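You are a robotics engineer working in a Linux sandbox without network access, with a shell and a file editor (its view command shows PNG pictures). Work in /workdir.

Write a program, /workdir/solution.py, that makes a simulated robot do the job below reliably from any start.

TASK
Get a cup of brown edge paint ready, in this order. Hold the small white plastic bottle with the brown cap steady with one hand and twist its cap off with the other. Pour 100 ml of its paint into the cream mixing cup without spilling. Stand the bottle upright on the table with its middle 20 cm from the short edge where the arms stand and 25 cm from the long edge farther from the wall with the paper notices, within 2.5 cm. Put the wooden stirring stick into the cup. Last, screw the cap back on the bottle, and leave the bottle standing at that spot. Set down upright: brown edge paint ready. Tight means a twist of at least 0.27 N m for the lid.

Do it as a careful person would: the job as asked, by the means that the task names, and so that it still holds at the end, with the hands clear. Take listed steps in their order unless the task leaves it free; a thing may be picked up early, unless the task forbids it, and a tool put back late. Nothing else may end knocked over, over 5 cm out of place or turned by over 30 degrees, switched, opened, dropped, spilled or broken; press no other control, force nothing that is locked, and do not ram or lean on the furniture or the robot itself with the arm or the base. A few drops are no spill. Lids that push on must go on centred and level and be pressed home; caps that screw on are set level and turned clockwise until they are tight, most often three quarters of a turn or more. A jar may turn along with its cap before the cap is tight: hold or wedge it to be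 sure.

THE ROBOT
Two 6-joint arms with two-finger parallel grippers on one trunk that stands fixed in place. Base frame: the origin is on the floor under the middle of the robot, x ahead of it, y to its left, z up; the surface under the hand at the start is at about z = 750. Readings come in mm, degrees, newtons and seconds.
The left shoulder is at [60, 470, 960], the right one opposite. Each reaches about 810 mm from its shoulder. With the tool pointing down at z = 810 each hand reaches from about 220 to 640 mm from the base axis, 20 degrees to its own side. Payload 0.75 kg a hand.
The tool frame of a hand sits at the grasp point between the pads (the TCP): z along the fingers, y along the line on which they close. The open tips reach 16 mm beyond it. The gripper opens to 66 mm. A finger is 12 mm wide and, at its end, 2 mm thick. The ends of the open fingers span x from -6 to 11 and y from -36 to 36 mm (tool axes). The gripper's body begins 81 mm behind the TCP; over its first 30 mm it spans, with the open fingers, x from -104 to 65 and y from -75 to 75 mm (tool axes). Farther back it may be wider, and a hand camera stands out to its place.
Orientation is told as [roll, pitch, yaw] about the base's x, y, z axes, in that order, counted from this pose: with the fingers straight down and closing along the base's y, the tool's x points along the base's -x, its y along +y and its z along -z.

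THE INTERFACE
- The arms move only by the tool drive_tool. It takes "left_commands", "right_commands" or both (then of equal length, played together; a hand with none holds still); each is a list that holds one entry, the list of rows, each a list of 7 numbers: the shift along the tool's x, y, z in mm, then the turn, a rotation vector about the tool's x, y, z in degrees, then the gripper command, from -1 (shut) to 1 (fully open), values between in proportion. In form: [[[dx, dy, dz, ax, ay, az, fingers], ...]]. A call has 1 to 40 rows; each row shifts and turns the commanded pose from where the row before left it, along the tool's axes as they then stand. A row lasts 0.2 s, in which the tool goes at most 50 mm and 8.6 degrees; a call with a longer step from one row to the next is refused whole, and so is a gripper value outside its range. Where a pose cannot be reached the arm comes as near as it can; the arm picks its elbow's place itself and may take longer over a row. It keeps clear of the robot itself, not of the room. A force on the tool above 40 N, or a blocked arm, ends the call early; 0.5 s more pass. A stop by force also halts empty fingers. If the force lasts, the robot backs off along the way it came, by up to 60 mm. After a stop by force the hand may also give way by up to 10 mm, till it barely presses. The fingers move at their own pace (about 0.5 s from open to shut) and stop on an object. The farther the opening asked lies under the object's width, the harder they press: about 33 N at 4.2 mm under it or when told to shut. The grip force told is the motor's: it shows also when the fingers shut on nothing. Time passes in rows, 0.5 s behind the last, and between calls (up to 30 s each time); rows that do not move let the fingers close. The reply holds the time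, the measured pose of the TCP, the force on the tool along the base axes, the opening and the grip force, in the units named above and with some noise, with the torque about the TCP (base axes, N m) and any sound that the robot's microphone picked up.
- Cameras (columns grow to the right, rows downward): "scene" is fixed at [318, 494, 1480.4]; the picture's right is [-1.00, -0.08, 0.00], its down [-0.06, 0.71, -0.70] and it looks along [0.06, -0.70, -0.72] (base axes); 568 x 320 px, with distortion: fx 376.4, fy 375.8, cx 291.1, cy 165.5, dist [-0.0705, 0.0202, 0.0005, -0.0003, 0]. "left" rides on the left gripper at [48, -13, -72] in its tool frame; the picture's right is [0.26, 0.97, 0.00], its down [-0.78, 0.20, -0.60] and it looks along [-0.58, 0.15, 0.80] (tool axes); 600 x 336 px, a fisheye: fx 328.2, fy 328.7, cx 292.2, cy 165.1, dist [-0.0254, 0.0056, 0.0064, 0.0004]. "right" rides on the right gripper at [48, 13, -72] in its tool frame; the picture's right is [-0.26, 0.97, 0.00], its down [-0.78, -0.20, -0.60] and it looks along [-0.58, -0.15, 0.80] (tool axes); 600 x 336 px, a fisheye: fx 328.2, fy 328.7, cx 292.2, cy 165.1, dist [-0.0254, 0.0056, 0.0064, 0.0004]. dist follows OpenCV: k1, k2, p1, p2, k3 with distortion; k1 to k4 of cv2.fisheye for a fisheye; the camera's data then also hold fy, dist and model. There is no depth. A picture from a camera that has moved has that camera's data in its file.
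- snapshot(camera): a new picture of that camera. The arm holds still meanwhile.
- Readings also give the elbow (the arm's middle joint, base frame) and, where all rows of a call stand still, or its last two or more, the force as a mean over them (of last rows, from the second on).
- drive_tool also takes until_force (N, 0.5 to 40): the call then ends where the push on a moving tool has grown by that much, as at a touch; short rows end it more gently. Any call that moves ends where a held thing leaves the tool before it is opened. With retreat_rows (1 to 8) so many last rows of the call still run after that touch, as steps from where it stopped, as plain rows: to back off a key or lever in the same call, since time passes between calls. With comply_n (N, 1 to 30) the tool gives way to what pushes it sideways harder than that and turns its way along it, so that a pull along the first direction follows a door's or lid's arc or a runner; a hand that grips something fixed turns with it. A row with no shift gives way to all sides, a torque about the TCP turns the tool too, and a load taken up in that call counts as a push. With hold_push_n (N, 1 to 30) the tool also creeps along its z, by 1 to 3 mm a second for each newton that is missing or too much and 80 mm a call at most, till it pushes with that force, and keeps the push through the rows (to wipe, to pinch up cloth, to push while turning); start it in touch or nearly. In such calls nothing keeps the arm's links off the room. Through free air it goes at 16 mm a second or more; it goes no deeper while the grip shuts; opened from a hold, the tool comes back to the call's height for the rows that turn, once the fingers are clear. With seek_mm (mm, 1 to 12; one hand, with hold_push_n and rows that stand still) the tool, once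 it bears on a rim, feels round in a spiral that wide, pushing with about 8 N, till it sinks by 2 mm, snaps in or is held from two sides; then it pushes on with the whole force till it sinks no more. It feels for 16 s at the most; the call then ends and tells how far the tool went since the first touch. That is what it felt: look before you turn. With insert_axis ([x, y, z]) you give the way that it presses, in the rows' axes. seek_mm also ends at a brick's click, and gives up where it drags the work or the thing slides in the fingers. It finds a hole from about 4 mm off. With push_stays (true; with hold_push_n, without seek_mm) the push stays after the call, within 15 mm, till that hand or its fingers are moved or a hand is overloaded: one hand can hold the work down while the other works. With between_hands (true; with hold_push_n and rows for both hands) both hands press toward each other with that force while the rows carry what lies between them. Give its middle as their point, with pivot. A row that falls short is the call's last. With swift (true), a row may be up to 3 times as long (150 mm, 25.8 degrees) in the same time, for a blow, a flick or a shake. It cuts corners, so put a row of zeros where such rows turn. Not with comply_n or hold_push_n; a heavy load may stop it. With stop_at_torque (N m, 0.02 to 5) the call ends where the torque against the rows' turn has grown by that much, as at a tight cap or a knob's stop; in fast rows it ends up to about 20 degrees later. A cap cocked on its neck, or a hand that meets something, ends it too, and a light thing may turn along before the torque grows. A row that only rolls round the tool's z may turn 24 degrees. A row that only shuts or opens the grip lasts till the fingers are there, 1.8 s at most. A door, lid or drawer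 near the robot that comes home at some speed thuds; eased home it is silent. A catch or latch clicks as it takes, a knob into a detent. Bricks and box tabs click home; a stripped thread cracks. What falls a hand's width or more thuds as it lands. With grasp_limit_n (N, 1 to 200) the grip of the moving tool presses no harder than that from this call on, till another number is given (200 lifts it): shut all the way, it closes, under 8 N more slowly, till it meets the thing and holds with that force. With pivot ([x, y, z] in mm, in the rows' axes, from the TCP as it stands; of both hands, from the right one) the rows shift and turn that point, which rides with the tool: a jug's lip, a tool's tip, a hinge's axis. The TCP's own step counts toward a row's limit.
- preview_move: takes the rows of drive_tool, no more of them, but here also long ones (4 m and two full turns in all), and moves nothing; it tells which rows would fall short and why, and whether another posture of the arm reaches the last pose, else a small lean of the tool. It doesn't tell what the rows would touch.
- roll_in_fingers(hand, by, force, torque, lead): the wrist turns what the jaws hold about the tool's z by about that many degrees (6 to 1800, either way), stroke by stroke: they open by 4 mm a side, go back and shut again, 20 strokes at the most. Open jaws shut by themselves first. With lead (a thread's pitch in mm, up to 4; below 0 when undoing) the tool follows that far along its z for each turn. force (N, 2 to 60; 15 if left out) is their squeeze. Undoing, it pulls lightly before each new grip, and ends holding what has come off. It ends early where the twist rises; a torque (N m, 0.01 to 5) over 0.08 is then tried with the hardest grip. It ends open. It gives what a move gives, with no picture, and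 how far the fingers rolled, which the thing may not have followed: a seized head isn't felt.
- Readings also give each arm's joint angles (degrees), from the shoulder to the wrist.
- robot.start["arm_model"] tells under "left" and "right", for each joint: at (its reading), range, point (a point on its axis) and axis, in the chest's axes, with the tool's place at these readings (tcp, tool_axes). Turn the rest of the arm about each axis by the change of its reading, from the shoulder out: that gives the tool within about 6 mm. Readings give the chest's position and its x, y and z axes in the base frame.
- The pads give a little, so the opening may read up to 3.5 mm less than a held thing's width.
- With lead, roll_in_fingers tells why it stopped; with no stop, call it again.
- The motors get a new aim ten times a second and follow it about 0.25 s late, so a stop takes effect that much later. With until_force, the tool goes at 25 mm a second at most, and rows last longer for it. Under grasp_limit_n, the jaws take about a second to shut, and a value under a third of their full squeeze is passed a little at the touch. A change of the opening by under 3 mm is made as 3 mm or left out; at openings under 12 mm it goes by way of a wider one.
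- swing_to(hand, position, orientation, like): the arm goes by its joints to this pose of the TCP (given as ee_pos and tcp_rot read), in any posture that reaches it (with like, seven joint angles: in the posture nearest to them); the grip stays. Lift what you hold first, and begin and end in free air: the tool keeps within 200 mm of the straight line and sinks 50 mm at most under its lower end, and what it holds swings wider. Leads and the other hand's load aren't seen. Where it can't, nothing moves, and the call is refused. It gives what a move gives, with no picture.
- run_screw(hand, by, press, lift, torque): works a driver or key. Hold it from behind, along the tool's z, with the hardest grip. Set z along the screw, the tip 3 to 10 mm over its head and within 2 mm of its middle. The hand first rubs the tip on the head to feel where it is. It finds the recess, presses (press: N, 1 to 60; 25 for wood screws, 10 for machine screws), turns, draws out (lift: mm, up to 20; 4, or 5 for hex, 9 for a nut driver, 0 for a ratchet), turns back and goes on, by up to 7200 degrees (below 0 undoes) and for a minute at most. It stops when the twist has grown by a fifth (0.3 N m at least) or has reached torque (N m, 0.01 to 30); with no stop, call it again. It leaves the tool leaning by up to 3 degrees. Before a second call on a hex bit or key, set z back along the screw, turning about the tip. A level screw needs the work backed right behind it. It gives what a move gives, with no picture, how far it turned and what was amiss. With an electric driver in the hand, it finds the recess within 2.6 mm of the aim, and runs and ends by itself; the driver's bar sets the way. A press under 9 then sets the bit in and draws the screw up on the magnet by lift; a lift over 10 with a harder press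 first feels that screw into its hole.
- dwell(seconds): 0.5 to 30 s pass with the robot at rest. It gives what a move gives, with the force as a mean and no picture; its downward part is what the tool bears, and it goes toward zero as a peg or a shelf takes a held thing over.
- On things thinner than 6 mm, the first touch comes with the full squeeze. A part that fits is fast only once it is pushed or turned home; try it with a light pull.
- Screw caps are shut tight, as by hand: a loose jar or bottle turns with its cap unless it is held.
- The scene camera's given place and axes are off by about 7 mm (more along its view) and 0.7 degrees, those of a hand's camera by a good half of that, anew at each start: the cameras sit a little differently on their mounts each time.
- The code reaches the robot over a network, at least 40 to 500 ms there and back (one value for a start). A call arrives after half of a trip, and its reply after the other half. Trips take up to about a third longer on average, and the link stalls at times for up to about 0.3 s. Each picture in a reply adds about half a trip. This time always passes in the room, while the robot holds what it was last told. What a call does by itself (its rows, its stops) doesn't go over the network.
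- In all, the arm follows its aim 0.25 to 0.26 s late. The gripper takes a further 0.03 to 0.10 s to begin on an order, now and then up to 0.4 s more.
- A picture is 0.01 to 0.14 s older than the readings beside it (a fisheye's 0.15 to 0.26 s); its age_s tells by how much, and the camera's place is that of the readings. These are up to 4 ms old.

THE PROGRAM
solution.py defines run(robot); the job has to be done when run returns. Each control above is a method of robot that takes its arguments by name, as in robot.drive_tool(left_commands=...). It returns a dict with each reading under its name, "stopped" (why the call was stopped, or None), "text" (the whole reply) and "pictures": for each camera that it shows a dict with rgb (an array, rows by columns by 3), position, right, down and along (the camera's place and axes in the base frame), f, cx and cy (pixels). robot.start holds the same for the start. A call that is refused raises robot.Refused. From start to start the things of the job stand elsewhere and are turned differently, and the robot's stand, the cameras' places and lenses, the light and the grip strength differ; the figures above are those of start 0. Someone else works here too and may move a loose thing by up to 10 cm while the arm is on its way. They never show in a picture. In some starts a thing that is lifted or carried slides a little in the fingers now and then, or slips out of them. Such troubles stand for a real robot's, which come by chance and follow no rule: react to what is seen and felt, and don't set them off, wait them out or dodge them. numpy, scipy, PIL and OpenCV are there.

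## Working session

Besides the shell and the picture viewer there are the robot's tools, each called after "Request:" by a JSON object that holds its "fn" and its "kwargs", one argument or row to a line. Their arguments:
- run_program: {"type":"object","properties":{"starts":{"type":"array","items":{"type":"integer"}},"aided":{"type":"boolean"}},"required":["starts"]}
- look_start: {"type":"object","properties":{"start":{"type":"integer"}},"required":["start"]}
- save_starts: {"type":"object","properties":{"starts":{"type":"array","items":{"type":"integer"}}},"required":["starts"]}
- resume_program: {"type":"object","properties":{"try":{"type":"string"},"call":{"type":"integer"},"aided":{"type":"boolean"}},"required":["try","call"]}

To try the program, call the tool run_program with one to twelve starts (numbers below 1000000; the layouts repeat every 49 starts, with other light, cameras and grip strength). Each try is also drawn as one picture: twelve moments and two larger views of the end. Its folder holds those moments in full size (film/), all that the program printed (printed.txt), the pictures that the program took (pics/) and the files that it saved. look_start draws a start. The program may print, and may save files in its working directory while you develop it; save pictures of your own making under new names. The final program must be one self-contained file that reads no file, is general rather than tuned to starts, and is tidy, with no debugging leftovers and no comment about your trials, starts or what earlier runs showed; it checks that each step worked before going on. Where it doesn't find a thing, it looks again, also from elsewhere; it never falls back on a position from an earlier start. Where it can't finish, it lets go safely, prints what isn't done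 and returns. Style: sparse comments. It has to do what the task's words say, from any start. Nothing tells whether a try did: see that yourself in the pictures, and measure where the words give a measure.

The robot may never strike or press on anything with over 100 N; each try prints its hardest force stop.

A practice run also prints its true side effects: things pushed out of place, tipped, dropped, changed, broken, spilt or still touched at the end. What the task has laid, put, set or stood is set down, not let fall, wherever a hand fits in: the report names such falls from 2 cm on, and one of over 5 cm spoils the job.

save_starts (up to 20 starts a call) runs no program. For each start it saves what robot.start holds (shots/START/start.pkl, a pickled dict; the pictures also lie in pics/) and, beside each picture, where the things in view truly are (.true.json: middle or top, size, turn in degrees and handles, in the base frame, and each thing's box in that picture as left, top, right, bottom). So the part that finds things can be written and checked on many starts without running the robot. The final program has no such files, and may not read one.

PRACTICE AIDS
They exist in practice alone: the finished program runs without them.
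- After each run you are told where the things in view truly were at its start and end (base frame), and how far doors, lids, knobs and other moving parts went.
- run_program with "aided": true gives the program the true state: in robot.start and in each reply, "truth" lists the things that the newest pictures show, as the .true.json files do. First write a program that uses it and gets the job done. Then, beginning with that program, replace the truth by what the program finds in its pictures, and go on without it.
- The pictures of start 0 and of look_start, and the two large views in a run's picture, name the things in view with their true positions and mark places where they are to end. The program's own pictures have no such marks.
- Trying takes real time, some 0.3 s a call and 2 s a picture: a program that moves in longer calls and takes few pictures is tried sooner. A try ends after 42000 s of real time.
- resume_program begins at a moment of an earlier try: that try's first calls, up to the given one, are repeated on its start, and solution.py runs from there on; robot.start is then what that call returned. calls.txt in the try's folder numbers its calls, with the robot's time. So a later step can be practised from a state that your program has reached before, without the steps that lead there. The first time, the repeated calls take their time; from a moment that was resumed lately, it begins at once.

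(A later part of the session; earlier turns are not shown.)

```bash
cd /workdir; cat dev/body.py dev/vision.py
```

```text
BODY_BALLS = 25


def hand_balls(width, side):
    """Balls (x, y, z, radius) that cover a gripper, in its tool frame."""
    finger = [(3, 2, 11, 5.5), (3, 4.5, 1, 8.5), *[(3 + s * x, y, z, r) for s in (1, -1) for x, y, z, r in
                                                    ((5, 8, -12, 9), (10, 12, -26, 11), (16, 17, -44, 14), (14, 19, -62, 14))]]
    body = [*[(0, y, -87, 23) for y in (-58, -32, 0, 32, 58)], (0, 0, -105, 35), (-85, 0, -108, 33), (-50, 0, -112, 20),
            (54, -13 * side, -80, 16), (0, 0, -145, 32), (0, 0, -190, 32)]
    return np.array(body + [(x, s * (width / 2 + y), z, r) for s in (1, -1) for x, y, z, r in finger], float)


def placed(balls, p, R):
    return np.c_[balls[:, :3] @ R.T + p, balls[:, 3]]


def chain(a, b, radii):
    return np.c_[np.linspace(a, b, len(radii)), radii]


def bottle_balls(mouth, axis):
    depths, radii = np.array([[7, 22, 50, 68, 88, 108, 128], [17, 19, 29, 30, 30, 30, 31]])
    return np.c_[mouth - np.outer(depths, axis), radii]


def post_gap(balls, top, radius):
    out, above = np.linalg.norm(balls[:, :2] - top[:2], axis=1) - radius, balls[:, 2] - top[2]
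    return (np.hypot(np.maximum(out, 0), np.maximum(above, 0)) + np.minimum(np.maximum(out, above), 0) - balls[:, 3]).min()


def ball_gap(a, b):
    return (np.linalg.norm(a[:, None, :3] - b[:, :3], axis=-1) - a[:, 3:] - b[:, 3]).min()


def in_sight(eye, P, balls):
    rays, centres = P - eye, balls[:, :3] - eye
    share = np.clip(rays @ centres.T / (rays * rays).sum(1)[:, None], 0, 1)
    return (np.linalg.norm(share[..., None] * rays[:, None] - centres, axis=-1) > balls[:, 3]).all(1)


class View:
    """A picture with its camera model and the distance of whatever hides part of it."""

    def __init__(self, picture, shift=(0, 0, 0), turn=(0, 0, 0)):
        self.rgb = picture["rgb"].astype(np.float32)
        self.grey = np.log(self.rgb.mean(-1) + 20)
        self.size = np.array(self.rgb.shape[1::-1])
        u, _, vt = np.linalg.svd([picture["right"], picture["down"], picture["along"]])
        self.R = rot(turn) @ u @ vt
        self.eye = np.array(picture["position"], float) + np.asarray(shift, float) @ u @ vt
        self.f, self.c = np.array([picture["f"], picture["fy"]]), np.array([picture["cx"], picture["cy"]])
        self.dist, self.fisheye = np.array(picture["dist"], float), picture["model"] == "fisheye"
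        self.depth = np.full(self.rgb.shape[:2], 1e4, np.float32)

    def bend(self, t):
        k, s = self.dist, t * t
        if self.fisheye:
            return t * (1 + s * (k[0] + s * (k[1] + s * (k[2] + s * k[3]))))
        return t * (1 + s * (k[0] + s * (k[1] + s * k[4])))

    def project(self, P):
        q = (np.asarray(P, float) - self.eye) @ self.R.T
        r = np.maximum(np.hypot(q[..., 0], q[..., 1]), 1e-9)
        t = np.minimum(np.arctan2(r, q[..., 2]), 1.5 if self.fisheye else 0.95)
        return q[..., :2] * (self.bend(t if self.fisheye else np.tan(t)) / r)[..., None] * self.f + self.c

    def sample(self, uv, image=None, how=cv2.INTER_LINEAR):
        image = self.rgb if image is None else image
        flat = np.asarray(uv, np.float32).reshape(-1, 2)
        places = np.resize(flat, (len(flat) // 1000 + 1, 1000, 2))
        out = cv2.remap(image, places, None, how, borderMode=cv2.BORDER_REPLICATE)
        return out.reshape(-1, *image.shape[2:])[:len(flat)].reshape(*np.shape(uv)[:-1], *image.shape[2:])

    def sees(self, P, uv=None):
        uv = self.project(P) if uv is None else uv
        free = self.sample(uv, self.depth, cv2.INTER_NEAREST) > np.linalg.norm(P - self.eye, axis=-1)
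        return free & ((uv > 2) & (uv < self.size - 3)).all(-1)

    def hide_hull(self, P, distance=0.0):
        cover = np.zeros(self.depth.shape, np.uint8)
        cv2.fillConvexPoly(cover, cv2.convexHull(np.round(self.project(P)).astype(np.int32)), 1)
        self.depth[(cover > 0) & (self.depth > distance)] = distance

    def hide_balls(self, balls):
        turn = np.linspace(0, 2 * np.pi, 12, endpoint=False)[:, None]
        for ball in balls:
            ray = ball[:3] - self.eye
            if ray @ self.R[2] > ball[3]:
                a, b = across(unit(ray))
                self.hide_hull(ball[:3] + ball[3] * (np.cos(turn) * a + np.sin(turn) * b), np.linalg.norm(ray))

    def colour(self, P):
        """The median colour at those points that are in sight."""
        seen = self.sees(P)
        return np.median(self.sample(self.project(P))[seen], 0) + 8 if seen.any() else np.full(3, np.nan)

    def grain(self, blur):
        """The direction of the edges, as cosine and sine of twice the gradient's angle."""
        r, g, b = np.moveaxis(np.log(cv2.GaussianBlur(self.rgb, (0, 0), blur) + 20), -1, 0)
        gy, gx = np.gradient(np.stack([(r + g + b) / 3, 1.5 * (r - b), r + b - 2 * g]), axis=(1, 2))
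        xx, yy, xy = (gx * gx).sum(0), (gy * gy).sum(0), (gx * gy).sum(0)
        return (np.stack([xx - yy, 2 * xy], -1) / (xx + yy + (0.018 / blur) ** 2)[..., None]).astype(np.float32)


def across(axis):
    a = unit(np.cross(axis, [1.0, 0, 0] if abs(axis[0]) < 0.8 else [0, 1.0, 0]))
    return a, np.cross(axis, a)


def lean(axis, x):
    a, b = across(axis)
    return unit(axis + math.radians(x[0]) * a + math.radians(x[1]) * b)


def grid(centre, half, step):
    axes = [np.arange(-(h // s), h // s + 1) * s for h, s in zip(half, np.broadcast_to(step, 3))]
    return np.asarray(centre, float) + np.stack(np.meshgrid(*axes), -1).reshape(-1, 3)


# An outline is (points, tangents, points just inside, kinds); a kind tells what the edge looks like.
DARK_IN, LIGHT_IN, ANY, LIGHT_LINE, DARK_LINE = range(5)


def join(*outlines):
    return tuple(np.concatenate(parts, -2) for parts in zip(*outlines))


def segment(a, b, inward, n, kind):
    P = np.linspace(a, b, n)
    return P, np.tile(unit(P[-1] - P[0]), (n, 1)), P + inward, np.full((n, 1), kind)


def contrast(profile, kinds):
    """How well each step of the colour profiles across an outline looks like its kind of edge."""
    profile = profile + 20
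    grey = profile.mean(-1)
    level = grey.mean(1, keepdims=True)
    rise = (grey[:, 5:-1] - grey[:, 1:-5]) / level
    tint = profile / grey[..., None]
    tint = np.linalg.norm(tint[:, 5:-1] - tint[:, 1:-5], axis=-1)
    line = (grey[:, 3:-3] - (grey[:, 6:] + grey[:, :-6]) / 2) / level
    return 100 * np.choose(kinds, [rise, -rise, np.hypot(rise, 2.5 * tint), line, -line])


def fit(view, outline, x, sigma, reaches, centre=None, floor=3.0):
    """Fit outline(x) to the picture's edges. Gives x and, by point, whether it met an edge and whether it is in sight."""
    x = np.array(x, float)
    centre, sigma = x.copy() if centre is None else np.array(centre, float), np.asarray(sigma, float)
    for reach in reaches:
        P, T, inner, kinds = outline(x)
        uv = view.project(P)
        normal = unit(view.project(P + 0.1 * T) - uv)[:, ::-1] * [1, -1]
        normal *= np.where(((uv - view.project(inner)) * normal).sum(1) < 0, -1, 1)[:, None]
        steps = np.arange(-reach - 3, reach + 3.1, 0.5)
        strength = contrast(view.sample(uv[:, None] + normal[:, None] * steps[:, None]), kinds)
        steps = steps[3:-3]
        k = 3 + np.argmax((strength * np.exp(-0.5 * (steps / reach) ** 2))[:, 3:-3], 1)
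        i = np.arange(len(k))
        for _ in range(2):
            k = k + (strength[i, k + 1] > strength[i, k]) - (strength[i, k - 1] > strength[i, k]).astype(int)
        a, b, c = strength[i, k - 1], strength[i, k], strength[i, k + 1]
        found = steps[k] + 0.25 * np.clip((c - a) / np.maximum(2 * b - a - c, 1e-6), -1, 1)
        seen = view.sees(P, uv) & view.sees(P, uv + normal * found[:, None])
        valid = seen & (b > floor)
        J = np.stack([((view.project(outline(x + 0.02 * e)[0]) - uv) * normal).sum(1) / 0.02 for e in np.eye(len(x))], 1)
        step = np.zeros(len(x))
        for spread in np.geomspace(max(reach / 2, 0.7), max(reach / 6, 0.6), 6):
            w = 4 * valid * np.clip(b / (3 * floor), 0, 1) / (1 + ((found - J @ step) / spread) ** 2) ** 2
            step = np.linalg.solve(J.T * w @ J + np.diag(sigma**-2.0), J.T * w @ found + (centre - x) / sigma**2)
        x += step
    return x, valid & (np.abs(found - J @ step) < 1.0), seen


def search(view, outline, places, step, count):
    """The few places, well apart, at which the outline runs most nearly along the picture's edges."""
    uv = view.project(places)
    places = places[((uv > -60) & (uv < view.size + 60)).all(1)]
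    if not len(places):
        return []
    pixels = step * view.f[0] / np.median(np.linalg.norm(places - view.eye, axis=1))
    grain, scores = view.grain(max(0.8, pixels / 2.5)), []
    for i in range(0, len(places), 2000):
        P, T = outline(places[i:i + 2000])[:2]
        uv = view.project(P)
        u, v = np.moveaxis(unit(view.project(P + 0.3 * T) - uv), -1, 0)
        edges, seen = view.sample(uv, grain), view.sees(P, uv)
        agree = edges[..., 0] * (v * v - u * u) - edges[..., 1] * 2 * u * v
        scores.append((agree * seen).sum(1) / (0.5 * seen.sum(1) + 0.5 * seen.shape[1]))
    scores, best = np.concatenate(scores), []
    while len(best) < count and scores.max() > 0.1:
        best.append(places[scores.argmax()])
        scores[np.linalg.norm(places - best[-1], axis=1) < 3.1 * step] = 0
    return best
```

```bash
cd /workdir; cat dev/shapes.py
```

```text
class Lathe:
    """Outlines of a round thing as seen from eye; heights count along axis from origin, which may be many places."""

    def __init__(self, origin, axis, eye, sight=None):
        self.origin, self.axis = np.asarray(origin, float)[..., None, :], np.asarray(axis, float)
        self.high = (eye - self.origin) @ self.axis
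        flat = eye - self.origin - self.high[..., None] * self.axis
        self.off = np.maximum(np.linalg.norm(flat, axis=-1), 1e-6)
        self.near = flat / self.off[..., None]
        self.side = np.cross(self.axis, self.near)
        self.sight = sight or (np.median(self.high), np.median(self.off))

    def spoke(self, angle):
        return np.cos(angle)[..., None] * self.near + np.sin(angle)[..., None] * self.side

    def limb(self, r, h, flare=0.0):
        return np.arccos(np.clip((r + flare * (self.high - h)) / self.off, -0.995, 0.995))

    def arc(self, r, h, first, last, n, kind=ANY):
        angle = first + (last - first) * (np.arange(n) + 0.5) / n
        middle, spoke = self.origin + h * self.axis, self.spoke(angle)
        P = middle + r * spoke
        return P, self.spoke(angle + np.pi / 2), P - 0.05 * r * spoke, np.full((*P.shape[:-1], 1), kind)

    def near_arc(self, r, h, n, kind=ANY, share=1.0):
        return self.arc(r, h, -share * self.limb(r, h), share * self.limb(r, h), n, kind)

    def far_arc(self, r, h, n, kind=ANY):
        return self.arc(r, h, self.limb(r, h), 2 * np.pi - self.limb(r, h), n, kind)

    def walls(self, r0, h0, r1, h1, n, kind=ANY):
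        flare = (r1 - r0) / (h1 - h0)
        spoke = self.spoke(self.limb(r0, h0, flare) * np.repeat([1, -1], n))
        t = np.tile((np.arange(n) + 0.5) / n, 2)[:, None]
        middle = self.origin + (h0 + t * (h1 - h0)) * self.axis
        P = middle + (r0 + t * (r1 - r0)) * spoke
        return P, self.axis + flare * spoke, middle, np.full((*P.shape[:-1], 1), kind)


# The bottle's heights count from its mouth, the cup's from its rim, the cap's from its middle.
TABLE, BOTTLE, CUP = 750.0, 148.0, 90.0
PLATFORM = np.array([[-200.0, -620, 767], [172, 620, 833]])
CAP_SEAT, CUP_FLOOR = -5.0, 2.5


def cap_outline(lathe, h=0.0):
    if lathe.sight[0] < h + 8:
        return join(lathe.walls(16.5, h - 7, 16.5, h + 5, 6), lathe.near_arc(16.0, h + 8, 14))
    return join(lathe.far_arc(16.1, h + 7.8, 26), lathe.walls(16.5, h - 8, 16.5, h + 6, 4))


def ring_outline(lathe, fine):
    if not fine:
        return lathe.near_arc(15.8, -17.6, 16, DARK_LINE, 0.9)
    up = 1 if lathe.sight[0] > -17.6 else -1
    return join(lathe.near_arc(16.4, -17.6 - 0.6 * up, 24, DARK_IN), lathe.near_arc(14.0, -17.6 + 0.9 * up, 24, LIGHT_IN, 0.9))


def body_outline(lathe):
    parts = [lathe.walls(28, -146, 28, -47, 12), lathe.walls(27.4, -42, 15.4, -22, 5)]
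    if lathe.sight[0] > 30 + lathe.sight[1]:
        parts[1] = lathe.arc(27.6, -44, lathe.limb(28, -44), lathe.limb(28, -44) + 0.7, 5)
        parts.append(lathe.arc(27.6, -44, -lathe.limb(28, -44), -lathe.limb(28, -44) - 0.7, 5))
    if lathe.sight[0] > -100:
        parts.append(lathe.near_arc(27.5, -148, 8))
    return join(*parts)


def bottle_outline(lathe, capped):
    high, off = lathe.sight
    close = math.hypot(high, off) < 170
    if capped:
        edge = lathe.near_arc(16.4, -18.2, 14, DARK_IN, 0.9)
        return join(cap_outline(lathe, CAP_SEAT), edge, body_outline(lathe))
    if high > 0.3 * off:
        neck = join(lathe.near_arc(13.0, 0, 16, DARK_IN), lathe.far_arc(13.7, 0, 12), lathe.walls(14, -15, 14, -1, 3))
    else:
        neck = join(lathe.walls(14, -15, 14, -1, 5), lathe.near_arc(14, 0, 10))
    return join(ring_outline(lathe, close and abs(high) > 0.4 * off), neck, body_outline(lathe))


def cup_outline(lathe):
    return join(lathe.far_arc(35.0, 0, 30), lathe.near_arc(33.5, 0, 20, DARK_IN, 0.9),
                lathe.walls(28, -90, 35, 0, 10), lathe.near_arc(28, -90, 12))


def stick_outline(x, z=TABLE + 3.5):
    along, side = rz(x[2])[:, 0], rz(x[2])[:, 1]
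    middle = np.array([x[0], x[1], z])
    return join(*[segment(middle + s * 7 * side - 66 * along, middle + s * 7 * side + 66 * along, -s * side, 16, ANY) for s in (1, -1)],
                *[segment(middle + s * 75 * along - 3 * side, middle + s * 75 * along + 3 * side, -s * along, 4, ANY) for s in (1, -1)])


def corner_outline(x):
    corner, long, short = np.array([x[0], x[1], TABLE]), rz(x[2]), rz(x[3])
    return join(segment(corner + 10 * long[:, 0], corner + 220 * long[:, 0], -long[:, 1], 40, LIGHT_IN),
                segment(corner - 10 * short[:, 1], corner - 220 * short[:, 1], short[:, 0], 40, LIGHT_IN))


FINGER_EDGES = (((6.5, 0.2, 16.4), (-0.4, 0.2, 16.5), 8), ((-2.5, 0.47, 13.9), (-19.84, 5.18, -35), 20),
                ((8.77, 3.31, 14), (15.65, 17.78, -20), 20))
FINGER = np.array([(-2, 0, 17), (8, 0, 17), (9, 4, 17), (-21, 4.5, -35), (17, 19, -20), (22, 30, -50), (-30, 30, -55), (-30, 7, -55)])


def calibrate_mount(picture, p, R, width):
    """Where a hand camera truly sits, from the edges of the fingers: its shift, its turn and the share of edges met."""
    view = View(picture)
    P, T, inner, kinds = join(*[segment(np.add(a, [0, width / 2, 0]) * [1, s, 1], np.add(b, [0, width / 2, 0]) * [1, s, 1], 0, n, DARK_IN)
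                                for s in (1, -1) for a, b, n in FINGER_EDGES])
    inner = np.sign(P * [0, 1, 0]) * (width / 2 + 3) + [3, 0, 0]
    P, T, inner = P @ R.T + p, T @ R.T, inner @ R.T + p
    uv = view.project(P)
    normal = unit(view.project(P + 0.1 * T) - uv)[:, ::-1] * [1, -1]
    normal *= 2 * np.sign(((uv - view.project(inner)) * normal).sum(1))[:, None]
    grey = cv2.GaussianBlur(np.log(view.rgb.mean(-1) + 15), (0, 0), 1.2)
    shifts = grid(0, [15] * 3, 1.25)
    shifts = shifts[np.linalg.norm(shifts, axis=1) < 16]
    uv = view.project(P - shifts[:, None])
    best = np.clip(view.sample(uv + normal, grey) - view.sample(uv - normal, grey), -0.1, 0.4).mean(1).argmax()

    def outline(x):
        return (P - view.eye - x[:3]) @ rot(x[3:]) + view.eye, T, (inner - view.eye - x[:3]) @ rot(x[3:]) + view.eye, kinds

    x, met, seen = fit(view, outline, [*shifts[best], 0, 0, 0], [8, 8, 8, 0.5, 0.5, 0.5], (6, 4, 3, 3), np.zeros(6), 8.0)
    return view.R @ x[:3], -view.R @ x[3:], met.sum() / max(seen.sum(), 1)


Sighting = collections.namedtuple("Sighting", "place axis share")


def find_round(view, outline, places, step, axis, check):
    """Where a round thing's outline fits best, with the share of it that meets edges, or None."""
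    best = None
    sigma = [20, 20, np.ptp(places[:, 2]) / 2 + (4.0 if view.fisheye else 0.3), *[2.5 if view.fisheye else 0.5] * 2]
    for place in search(view, lambda P: outline(Lathe(P, axis, view.eye)), places, step, 5):
        pixels, sight = step * view.f[0] / norm(place - view.eye), Lathe(place, axis, view.eye).sight
        x, met, seen = fit(view, lambda x: outline(Lathe(x[:3], lean(axis, x[3:]), view.eye, sight)), [*place, 0, 0],
                           sigma, (max(3, round(1.5 * pixels)), 3, 2, 2))
        found = Sighting(x[:3], lean(axis, x[3:]), met.sum() / (0.7 * seen.sum() + 0.3 * len(seen)))
        if found.share > (best.share if best else 0.5) and check(Lathe(found.place, found.axis, view.eye)):
            best = found
    return best


def is_brown(colour, white):
    r, g, b = colour / white
    return bool(g < 0.7 and r > 1.05 * g and r > 1.05 * b and g > 0.8 * b)


def find_bottle(view, places, step, capped, axis=UP):
    def check(lathe):
        white = view.colour(lathe.near_arc(21, -32, 9, share=0.7)[0])
        if capped:
            return is_brown(view.colour(lathe.near_arc(16.5, CAP_SEAT + 2, 9, share=0.7)[0]), white)
        return not view.colour(lathe.near_arc(15.8, -17.6, 9, share=0.7)[0]).mean() > 0.93 * white.mean()

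    return find_round(view, lambda lathe: bottle_outline(lathe, capped), places, step, axis, check)


def find_cup(view, places, step):
    def check(lathe):
        wall = view.colour(lathe.far_arc(32, -10, 12)[0])
        return bool(wall.mean() > 0.3 * np.percentile(view.rgb, 95) and wall.max() < 1.6 * wall.min())

    return find_round(view, cup_outline, places, step, UP, check)


def plan_view(view, centre, half, step, z):
    """The picture laid flat at height z, with rows along y and columns along x, and which of it is in sight."""
    x, y = np.meshgrid(*[np.arange(c - half, c + half + 0.1, step) for c in centre[:2]])
    P = np.stack([x, y, np.full(x.shape, z)], -1)
    return P, view.sample(view.project(P)), view.sees(P)


def find_stick(view, centre, half, allowed):
    """The stick's middle and heading, as x, y and degrees, or None."""
    P, rgb, seen = plan_view(view, centre, half, 2.0, TABLE + 3)
    allowed = allowed(P)
    seen &= allowed
    warm = np.log((rgb[..., 0] + 15) / (rgb[..., 2] + 15))
    ground = cv2.medianBlur(np.clip(128 + 100 * warm, 0, 255).astype(np.uint8), 25) / 100.0 - 1.28
    warm = (np.clip(warm - ground, 0, 0.3) * seen * (rgb[..., 1] > 0.55 * rgb[..., 0])).astype(np.float32)
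    u, v = np.meshgrid(*[np.arange(-50, 51) * 2.0] * 2)
    candidates = []
    for heading in range(0, 180, 4):
        a, b = np.abs(np.tensordot(rz(heading)[:2, :2].T, [u, v], 1))
        core, around = (a < 74) & (b < 5.5), (a < 98) & (b < 20) & ((a > 79) | (b > 11))
        score = cv2.filter2D(warm, -1, (core / core.sum() - 1.5 * around / around.sum()).astype(np.float32)) * allowed
        candidates.append((score.max(), *P.reshape(-1, 3)[score.argmax(), :2], heading))
    score, *x = max(candidates)
    x, met, seen = fit(view, stick_outline, x, [6, 6, 3], (5 if view.fisheye else 2, 3, 2))
    find_stick.share = score, met.sum() / (0.7 * seen.sum() + 0.3 * len(seen))
    return x if score > 0.05 and met.sum() > 0.4 * (0.7 * seen.sum() + 0.3 * len(seen)) else None


def find_handle(view, rim):
    """The upper end of a stick that leans in the cup, or None."""
    warm, best = np.log((view.rgb[..., 0] + 15) / (view.rgb[..., 2] + 15)), (0.1, None)
    for azimuth, slew, foot in itertools.product(range(0, 360, 6), (-50, -25, 0, 25, 50), (24, 10)):
        low = rim - foot * rz(azimuth + slew)[:, 0] - (CUP - CUP_FLOOR) * UP
        along = unit(rim + 31 * rz(azimuth)[:, 0] - low)
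        P = low + np.arange(85, 146, 5.0)[:, None] * along
        beside = 14 * unit(np.cross(along, view.eye - rim))
        middle, *sides = [view.sample(view.project(P + s * beside), warm) for s in (0, 1, -1)]
        score = (np.clip(middle - np.max(sides, 0), 0, 0.3) * view.sees(P)).mean()
        if score > best[0]:
            best = score, low + 150 * along
    find_handle.score = best[0]  #D
    return best[1]


def line_scores(view, P, outward, signed=True):
    """How sharp a step of brightness runs along each row of points P; a signed one is darker outward."""
    uv = view.project(P)
    normal = unit(np.gradient(uv, axis=-2))[..., ::-1] * [1, -1]
    pixels = ((view.project(P + outward) - uv) * normal).sum(-1, keepdims=True)
    normal *= np.sign(pixels) * np.maximum(1.2, 0.6 * np.abs(pixels))
    a, b, c, d = [view.sample(uv + t * normal, view.grey) for t in (-3, -1, 1, 3)]
    beside = np.maximum(np.abs(a - b), np.abs(c - d))
    step = (b - c - beside / 2) / 0.3 if signed else (np.abs(b - c) - beside) / 0.08
    return (np.clip(step, 0, 1) * (view.sees(P, uv) & view.sees(P, uv + 2 * normal))).sum(-1)


def lines(x, y, z):
    return np.stack(np.broadcast_arrays(x, y, z), -1)


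def hide_platform(view):
    """The platform's front runs beside the table's edge and must not be taken for it."""
    front = PLATFORM[1, 0]
    x, z = front + np.arange(-28, 29.0), PLATFORM[0 if view.eye[0] > front else 1, 2]
    score = line_scores(view, lines(x[:, None], np.arange(-600, 601, 8.0), z), [-1, 0, 0])
    peaks = (score > max(0.45 * score.max(), 8)) & (score >= np.roll(score, -1))
    front = x[peaks.argmax()] + 8 if peaks.any() and not view.fisheye else front + 5
    for y in np.arange(PLATFORM[0, 1], PLATFORM[1, 1], 40):
        view.hide_hull(np.array(list(itertools.product((60, front), (y, y + 42), PLATFORM[:, 2]))))


def find_corner(view, guess, reach, step, headings):
    """The table's heading, the corner of its near short and left long edge, and how well each of the two shows."""
    offsets, run = np.arange(-reach, reach + 0.1, step)[:, None], np.arange(0, 400 if view.fisheye else 700, 8.0)
    best = []
    for heading in headings:
        R = rz(heading)
        # Seen toward the robot, the steel mirrors the dark platform, so that edge may be the darker side.
        short = line_scores(view, lines(offsets, -run, 0) @ R.T + guess, -step * R[:, 0], view.eye[0] < 400)
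        long = line_scores(view, lines(run, offsets, 0) @ R.T + guess, step * R[:, 1])
        corner = guess + R @ [offsets[short.argmax(), 0], offsets[long.argmax(), 0], 0]
        best.append((heading, corner, np.array([short.max(), long.max()])))
    return max(best, key=lambda found: np.sqrt(found[2]).sum())


def cup_radius(level):
    return 26.5 + 7 * level / CUP


def millilitres(level):
    a, b = cup_radius(CUP_FLOOR), cup_radius(level)
    return math.pi * (level - CUP_FLOOR) * (a * a + a * b + b * b) / 3000


def paint_level(view, rim, axis):
    """The height above the table at which the cup's far wall meets the paint, or None where that is not in sight."""
    lathe, levels = Lathe(rim, axis, view.eye), np.arange(CUP_FLOOR, 70, 0.25)
    spokes = lathe.spoke(np.radians(np.arange(110, 251, 4.0)))
    P = rim + (levels - CUP)[:, None, None] * axis + cup_radius(levels)[:, None, None] * spokes
    ray = view.eye - P
    through = P + ray * (((rim - P) @ axis) / (ray @ axis))[..., None] - rim
    seen = view.sees(P) & (np.linalg.norm(through, axis=-1) < 31.5)
    if seen[len(levels) // 2].sum() < 10:
        return None
    red = cv2.GaussianBlur(np.log((view.rgb[..., 0] + 20) / (view.rgb[..., 1] + 20)), (0, 0), 0.8)
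    red -= np.median(view.sample(view.project(lathe.far_arc(33, -8, 30)[0]), red))
    above, below = [view.sample(view.project(P + s * axis), 3 * red - view.grey) for s in (1.8, -1.8)]
    painted = np.clip(view.sample(view.project(P - 5 * axis), red) / 0.12, 0, 1)
    score = (np.clip(below - above, 0, 0.9) * painted * seen).sum(1) / np.maximum(seen.sum(1), 12)
    paint_level.last = score.max(), seen[score.argmax()].sum()
    if score.max() < 0.12:
        return CUP_FLOOR
    weight = np.maximum(score - 0.6 * score.max(), 0) * (np.abs(levels - levels[score.argmax()]) < 4)
    return float(weight @ levels / weight.sum())
```

```bash
cd /workdir; cat dev/plan.py dev/job.py
```

```text
class Room:
    """Where the things are, and how the arms get round them."""

    def __init__(self, robot):
        self.robot, self.left, self.right = robot, Arm(robot, "left"), Arm(robot, "right")
        self.left.other, self.right.other = self.right, self.left
        self.mouth = self.cup = self.stick = self.handle = None

    def gap(self, arm, q, other, width=None, touching=()):
        balls = arm.balls(q, width)
        low = balls[:BODY_BALLS] if "table" in touching else balls
        outside = np.maximum(np.maximum(PLATFORM[0] - balls[:, :3], balls[:, :3] - PLATFORM[1]), 0)
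        # Beyond the strip of table that the job uses lie other things, to be passed well above.
        floor = TABLE + np.clip(-330 - low[:, 1], 0, 110)
        gaps = [2 * (low[:, 2] - low[:, 3] - floor).min() + 5, (np.linalg.norm(outside, axis=1) - balls[:, 3]).min() + 8]
        if "arm" not in touching:
            gaps.append(ball_gap(balls, other) - 5)
        if self.cup is not None and "cup" not in touching:
            gaps.append(post_gap(balls, self.cup, 35))
        if self.mouth is not None and "bottle" not in (*touching, arm.holds, arm.other.holds):
            gaps += [post_gap(balls, self.mouth + 3 * UP, 17), post_gap(balls, self.mouth - 36 * UP, 28)]
        if self.handle is not None:
            gaps.append(post_gap(balls, self.handle, 28))
        return min(gaps)

    def rank(self, arm, choices, need=10, want=40, start=None, other=None, **how):
        """Of choices (cost, poses, tag), the one with the best joint path, as (cost, path, tag), or None."""
        other, best = arm.other.balls() if other is None else other, None
        paths = [(cost + arm.strain(path) + 0.02 * np.abs(path[0] - arm.goal).sum(), path, tag)
                 for cost, poses, tag in choices for path in arm.traces(poses, start)]
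        for cost, path, tag in sorted(paths, key=lambda choice: choice[0]):
            if best and cost >= best[0]:
                break
            gap = want
            for q in path[::-1]:
                gap = min(gap, self.gap(arm, q, other, **how))
                if gap < need:
                    break
            if gap >= need and (not best or cost + want - gap < best[0]):
                best = cost + want - gap, path, tag
                self.last_gap = gap  #D
        return best

    def plan(self, arm, choices, purpose, **how):
        best = self.rank(arm, choices, **how)
        if best is None:
            raise Stuck(f"the {arm.name} hand finds no clear way to {purpose}")
        note("plan", purpose, round(best[0]), "gap", round(self.last_gap), best[1][-1].round())  #D
        return best[1:]

    def travel(self, arm, q):
        other, best = arm.other.balls(), None
        ends = [self.gap(arm, end, other) for end in (arm.goal, q)]
        for length, path in sorted(((np.abs(np.diff(path, axis=0)) @ [1, 1, 1, 0.3, 0.3, 0.3]).sum(), np.array(path).tolist())
                                   for path in arm.detours(q)):
            if best and length >= best[0]:
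                break
            steps = arm.pace(path, 25, 10)
            places = np.array([arm.fk(step)[0] for step in steps])
            wanted = np.minimum(45, np.min([end + 0.25 * np.linalg.norm(places - arm.fk(at)[0], axis=1)
                                            for end, at in zip(ends, (arm.goal, q))], 0))
            gaps = np.array([self.gap(arm, step, other) for step in steps])
            cost = length + 6 * max((wanted - gaps).max(), 0)
            if gaps.min() > min(12, min(ends) - 4) and (not best or cost < best[0]):
                best = cost, path
        if best is None:
            raise Stuck(f"the {arm.name} hand finds no clear way")
        self.check(arm, arm.follow(best[1][1:], speed=36, turn=8))

    def check(self, arm, stopped):
        if stopped:
            raise Stuck(f"the {arm.name} hand was stopped: {stopped}")

    def park(self, arm):
        """Fold the arm where it hides least of the table from the scene camera."""
        eye, table = np.array(self.robot.start["pictures"]["scene"]["position"]), grid([450, -40, TABLE + 50], [250, 250, 0], 50)
        postures = [np.array([turn * arm.sign[0], -40, 135, 0, 80, np.clip(arm.goal[5], -90, 90)]) for turn in (10, -15, 35)]
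        self.travel(arm, max(postures, key=lambda q: in_sight(eye, table, arm.balls(q)).mean()))

    def viewpoints(self, arm, target, distances, rises, azimuths, spots=((0, -0.17),)):
        """Tool poses from which the hand's camera has the target at one of those spots of its picture."""
        eye, axes = arm.camera
        for spot, distance, rise, azimuth in itertools.product(spots, distances, rises, azimuths):
            ray, back = unit([*spot, 1]) @ axes, rz(azimuth) @ ry(-rise)[:, 0]
            first = between(ray, -back)
            for spin in range(0, 360, 20):
                R = rot(spin * back) @ first
                if R[2, 2] < -0.15:
                    yield target + distance * back - R @ eye, R


class Watch(Room):
    """Finds the things and the table's spot, and keeps their places up to date."""

    def __init__(self, robot):
        super().__init__(robot)
        self.mounts, self.bias, self.cup_offsets = {"scene": ()}, np.zeros(3), {}
        self.capped, self.faults = True, []
        for arm in (self.left, self.right):
            picture = robot.start["pictures"][arm.name]
            self.mounts[arm.name] = calibrate_mount(picture, arm.p, arm.R, arm.width)[:2]
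            view = self.look(arm.name, picture)
            arm.camera = (view.eye - arm.p) @ arm.R, view.R @ arm.R

    def look(self, camera, picture=None, cap=False):
        view = View(picture or self.robot.snapshot(camera=camera)["pictures"][camera], *self.mounts[camera])
        if camera == "scene":
            view.eye += self.bias
        for arm in (self.left, self.right):
            if arm.name == camera:
                hide_hand(view, arm, arm.p, arm.R, cap)
            else:
                view.hide_balls(arm.balls()[:-len(arm.load) if arm.holds == "bottle" else None])
        return view

    def field(self, arm):
        """What the hand's camera has in sight, in the tool frame."""
        view = View(self.robot.start["pictures"][arm.name])
        view.eye, view.R = arm.camera
        hide_hand(view, arm, np.zeros(3), np.eye(3))
        return view

    def peer(self, arm, poses, points):
        """Look from the one of those poses that shows most of the points."""
        field, other = self.field(arm), arm.other.balls()
        choices = [(80 - 80 * (field.sees((points - p) @ R) & in_sight(p + R @ field.eye, points, other)).mean(), [(p, R)], None)
                   for p, R in poses]
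        self.travel(arm, self.plan(arm, choices, "look", need=25, want=50)[0][0])
        return self.look(arm.name)

    def views(self, arm):
        """The scene camera's view, then that of the hand from one place after another."""
        yield self.look("scene")
        for place in ((420, -60), (350, 80), (560, 60), (560, -140), (340, -200)):
            try:
                target = np.array([*place, TABLE + 50])
                yield self.peer(arm, self.viewpoints(arm, target, (300, 360), (60, 75), range(0, 360, 30)), grid(target, [120, 120, 0], 40))
            except Stuck:
                continue

    def levelled(self, view, found, z=None):
        """The place of an upright thing, set right by the lean that it seems to have and by its known height."""
        place, axis, _ = found
        if not view.fisheye:
            return place
        place = view.eye + between(axis, UP) @ (place - view.eye)
        return view.eye + (place - view.eye) * (z - view.eye[2]) / (place[2] - view.eye[2])

    def spot_bottle(self, view, near=(475, -30), reach=340):
        found = find_bottle(view, grid([*near[:2], TABLE + BOTTLE], [reach, reach, 0], 5), 5, self.capped)
        return found and found._replace(place=self.levelled(view, found, TABLE + BOTTLE))

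    def spot_cup(self, view, near=(475, -30), reach=340):
        found = find_cup(view, grid([*near[:2], TABLE + CUP], [reach, reach, 0], 5), 5)
        return found and found._replace(place=self.levelled(view, found, TABLE + CUP))

    def spot_stick(self, view, near=(450, -30), reach=380):
        view.hide_balls(bottle_balls(self.mouth, UP))
        view.hide_balls(chain(self.cup - 15 * UP, self.cup - 65 * UP, [36, 33, 30]))
        found = find_stick(view, near, reach, lambda P: self.on_table(P, 0, 600))
        return found is not None and [found]

    def seek(self, name, arm):
        for view in self.views(arm):
            found = getattr(self, "spot_" + name)(view)
            if found:
                note("seek", name, view.fisheye, found[0])  #D
                return found[0]
        raise Stuck(f"the {name} is not to be found")

    def cup_moved(self, view=None):
        """Whether the view shows that the cup was shifted, or None if it does not show the cup."""
        view = view or self.look("scene")
        found = self.spot_cup(view, self.cup, 130)
        if not found or found.share < 0.65:
            return None
        shift = (found.place + self.cup_offsets.get(view.fisheye, 0) - self.cup) * [1, 1, 0]
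        moved = norm(shift) > (8 if not view.fisheye and False in self.cup_offsets else 22)
        note("cup shift", view.fisheye, shift)  #D
        self.cup += shift * moved
        self.cup_offsets[view.fisheye] = self.cup - found.place
        return moved

    def sight_bottle(self, arm, reach):
        """Measure the standing bottle from close by; this also tells how the hand truly leans."""
        view = self.look(arm.name)
        expected = arm.p + (self.mouth - arm.p) @ arm.skew
        for half, high, step in ((min(reach, 10), 4, 2), (min(reach, 36), 9, 3), (reach, 5, 5))[:1 + (reach > 10) + (reach > 36)]:
            found = find_bottle(view, grid(expected, [half, half, high], step), step, self.capped, UP @ arm.skew)
            if found and (found.share > 0.65 or half == reach):
                break
        if found:
            # From the side, only the lean across the view can be told.
            ahead = unit(arm.R[:, 2] * [1, 1, 0]) * (arm.R[2, 2] > -0.5)
            arm.skew = between(unit(found[1] - (found[1] @ ahead) * ahead + 0.5 * UP @ arm.skew * (reach <= 10)), UP)
            self.mouth = arm.p + arm.skew @ (found[0] - arm.p)
            note("sight", arm.name, self.mouth, np.degrees(found[1][:2]), round(found.share, 2), "tool", (found[0] - arm.p) @ arm.R)  #D
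        return bool(found)

    def align_scene(self):
        """Shift the scene camera so that it agrees with the hand on the bottle's place."""
        found = self.spot_bottle(self.look("scene"), self.mouth, 40)
        shift = (self.mouth - (found[0] if found else self.first_seen + self.bias)) * [1, 1, 0]
        if norm(self.bias + shift) < 36:
            self.bias += shift
            self.cup += shift
        note("bias", self.bias, bool(found))  #D

    def survey(self):
        scene = self.look("scene", self.robot.start["pictures"]["scene"])
        self.mouth, self.cup = self.seek("bottle", self.right), self.seek("cup", self.left)
        self.first_seen = self.mouth.copy()
        for guess in ((230, 130), (240, -10), (330, 230)):
            corner, heading, sure = np.array([*guess, TABLE]), 0, 0
            for distance in (330, 210, 210):
                # From over the table, the shelf below it stays out of sight.
                poses = self.viewpoints(self.left, corner + rz(heading) @ [25, -35, 0], [distance], [89], [0], ((0, -0.17), (0, 0.1)))
                view = self.peer(self.left, poses, corner_outline([*corner[:2], heading, heading])[0])
                hide_platform(view)
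                heading, found, _ = find_corner(view, corner, 200, 5.0, np.arange(-60, 61, 1.5))
                x, met, _ = fit(view, corner_outline, [*found[:2], heading, heading], [10, 10, 3, 3], (10, 6, 3, 2), floor=6.0)
                note("corner", x, met[:40].sum(), met[40:].sum())  #D
                if min(met[:40].sum(), met[40:].sum()) < 10:
                    break
                sure = distance < 300 and norm(x[:2] - corner[:2]) < 25
                corner, heading = np.array([*x[:2], TABLE]), x[2:].mean()
                if sure:
                    hide_platform(scene)
                    self.corners = (heading, corner), find_corner(scene, corner, 45, 1.0, heading + np.arange(-5, 5.1, 0.25))
                    note("scene corner", self.corners[1])  #D
                    return
        raise Stuck("the table's corner is not to be found")

    def table(self):
        """The table's corner and axes, from the hand's view and from those edges that the scene camera shows."""
        (heading, corner), (scene_heading, scene_corner, scores) = self.corners
        R = rz(scene_heading if scores.max() > 35 else heading)
        apart = (scene_corner + self.bias - corner) @ R
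        return corner + R @ (0.5 * apart * np.append(scores > [20, 12], 0) * (np.abs(apart) < 28)), R

    def on_table(self, P, margin, width):
        corner, R = self.table()
        u, v = np.moveaxis((P - corner) @ R, -1, 0)[:2]
        return (u > margin) & (v < -margin) & (v > -width)

    def spot(self):
        corner, R = self.table()
        return corner + R @ [200, -250, BOTTLE]


def hide_hand(view, arm, p, R, but_cap=False):
    for side in (1, -1):
        view.hide_hull((FINGER + [0, arm.width / 2, 0]) * [1, side, 1] @ R.T + p)
    if arm.holds == "cap" and not but_cap:
        lathe = Lathe(p + R @ arm.load[0, :3], R[:, 2], view.eye)
        view.hide_hull(np.vstack([lathe.arc(17.5, h, 0, 2 * np.pi, 20)[0] for h in (-8.5, 8.5)]))
```

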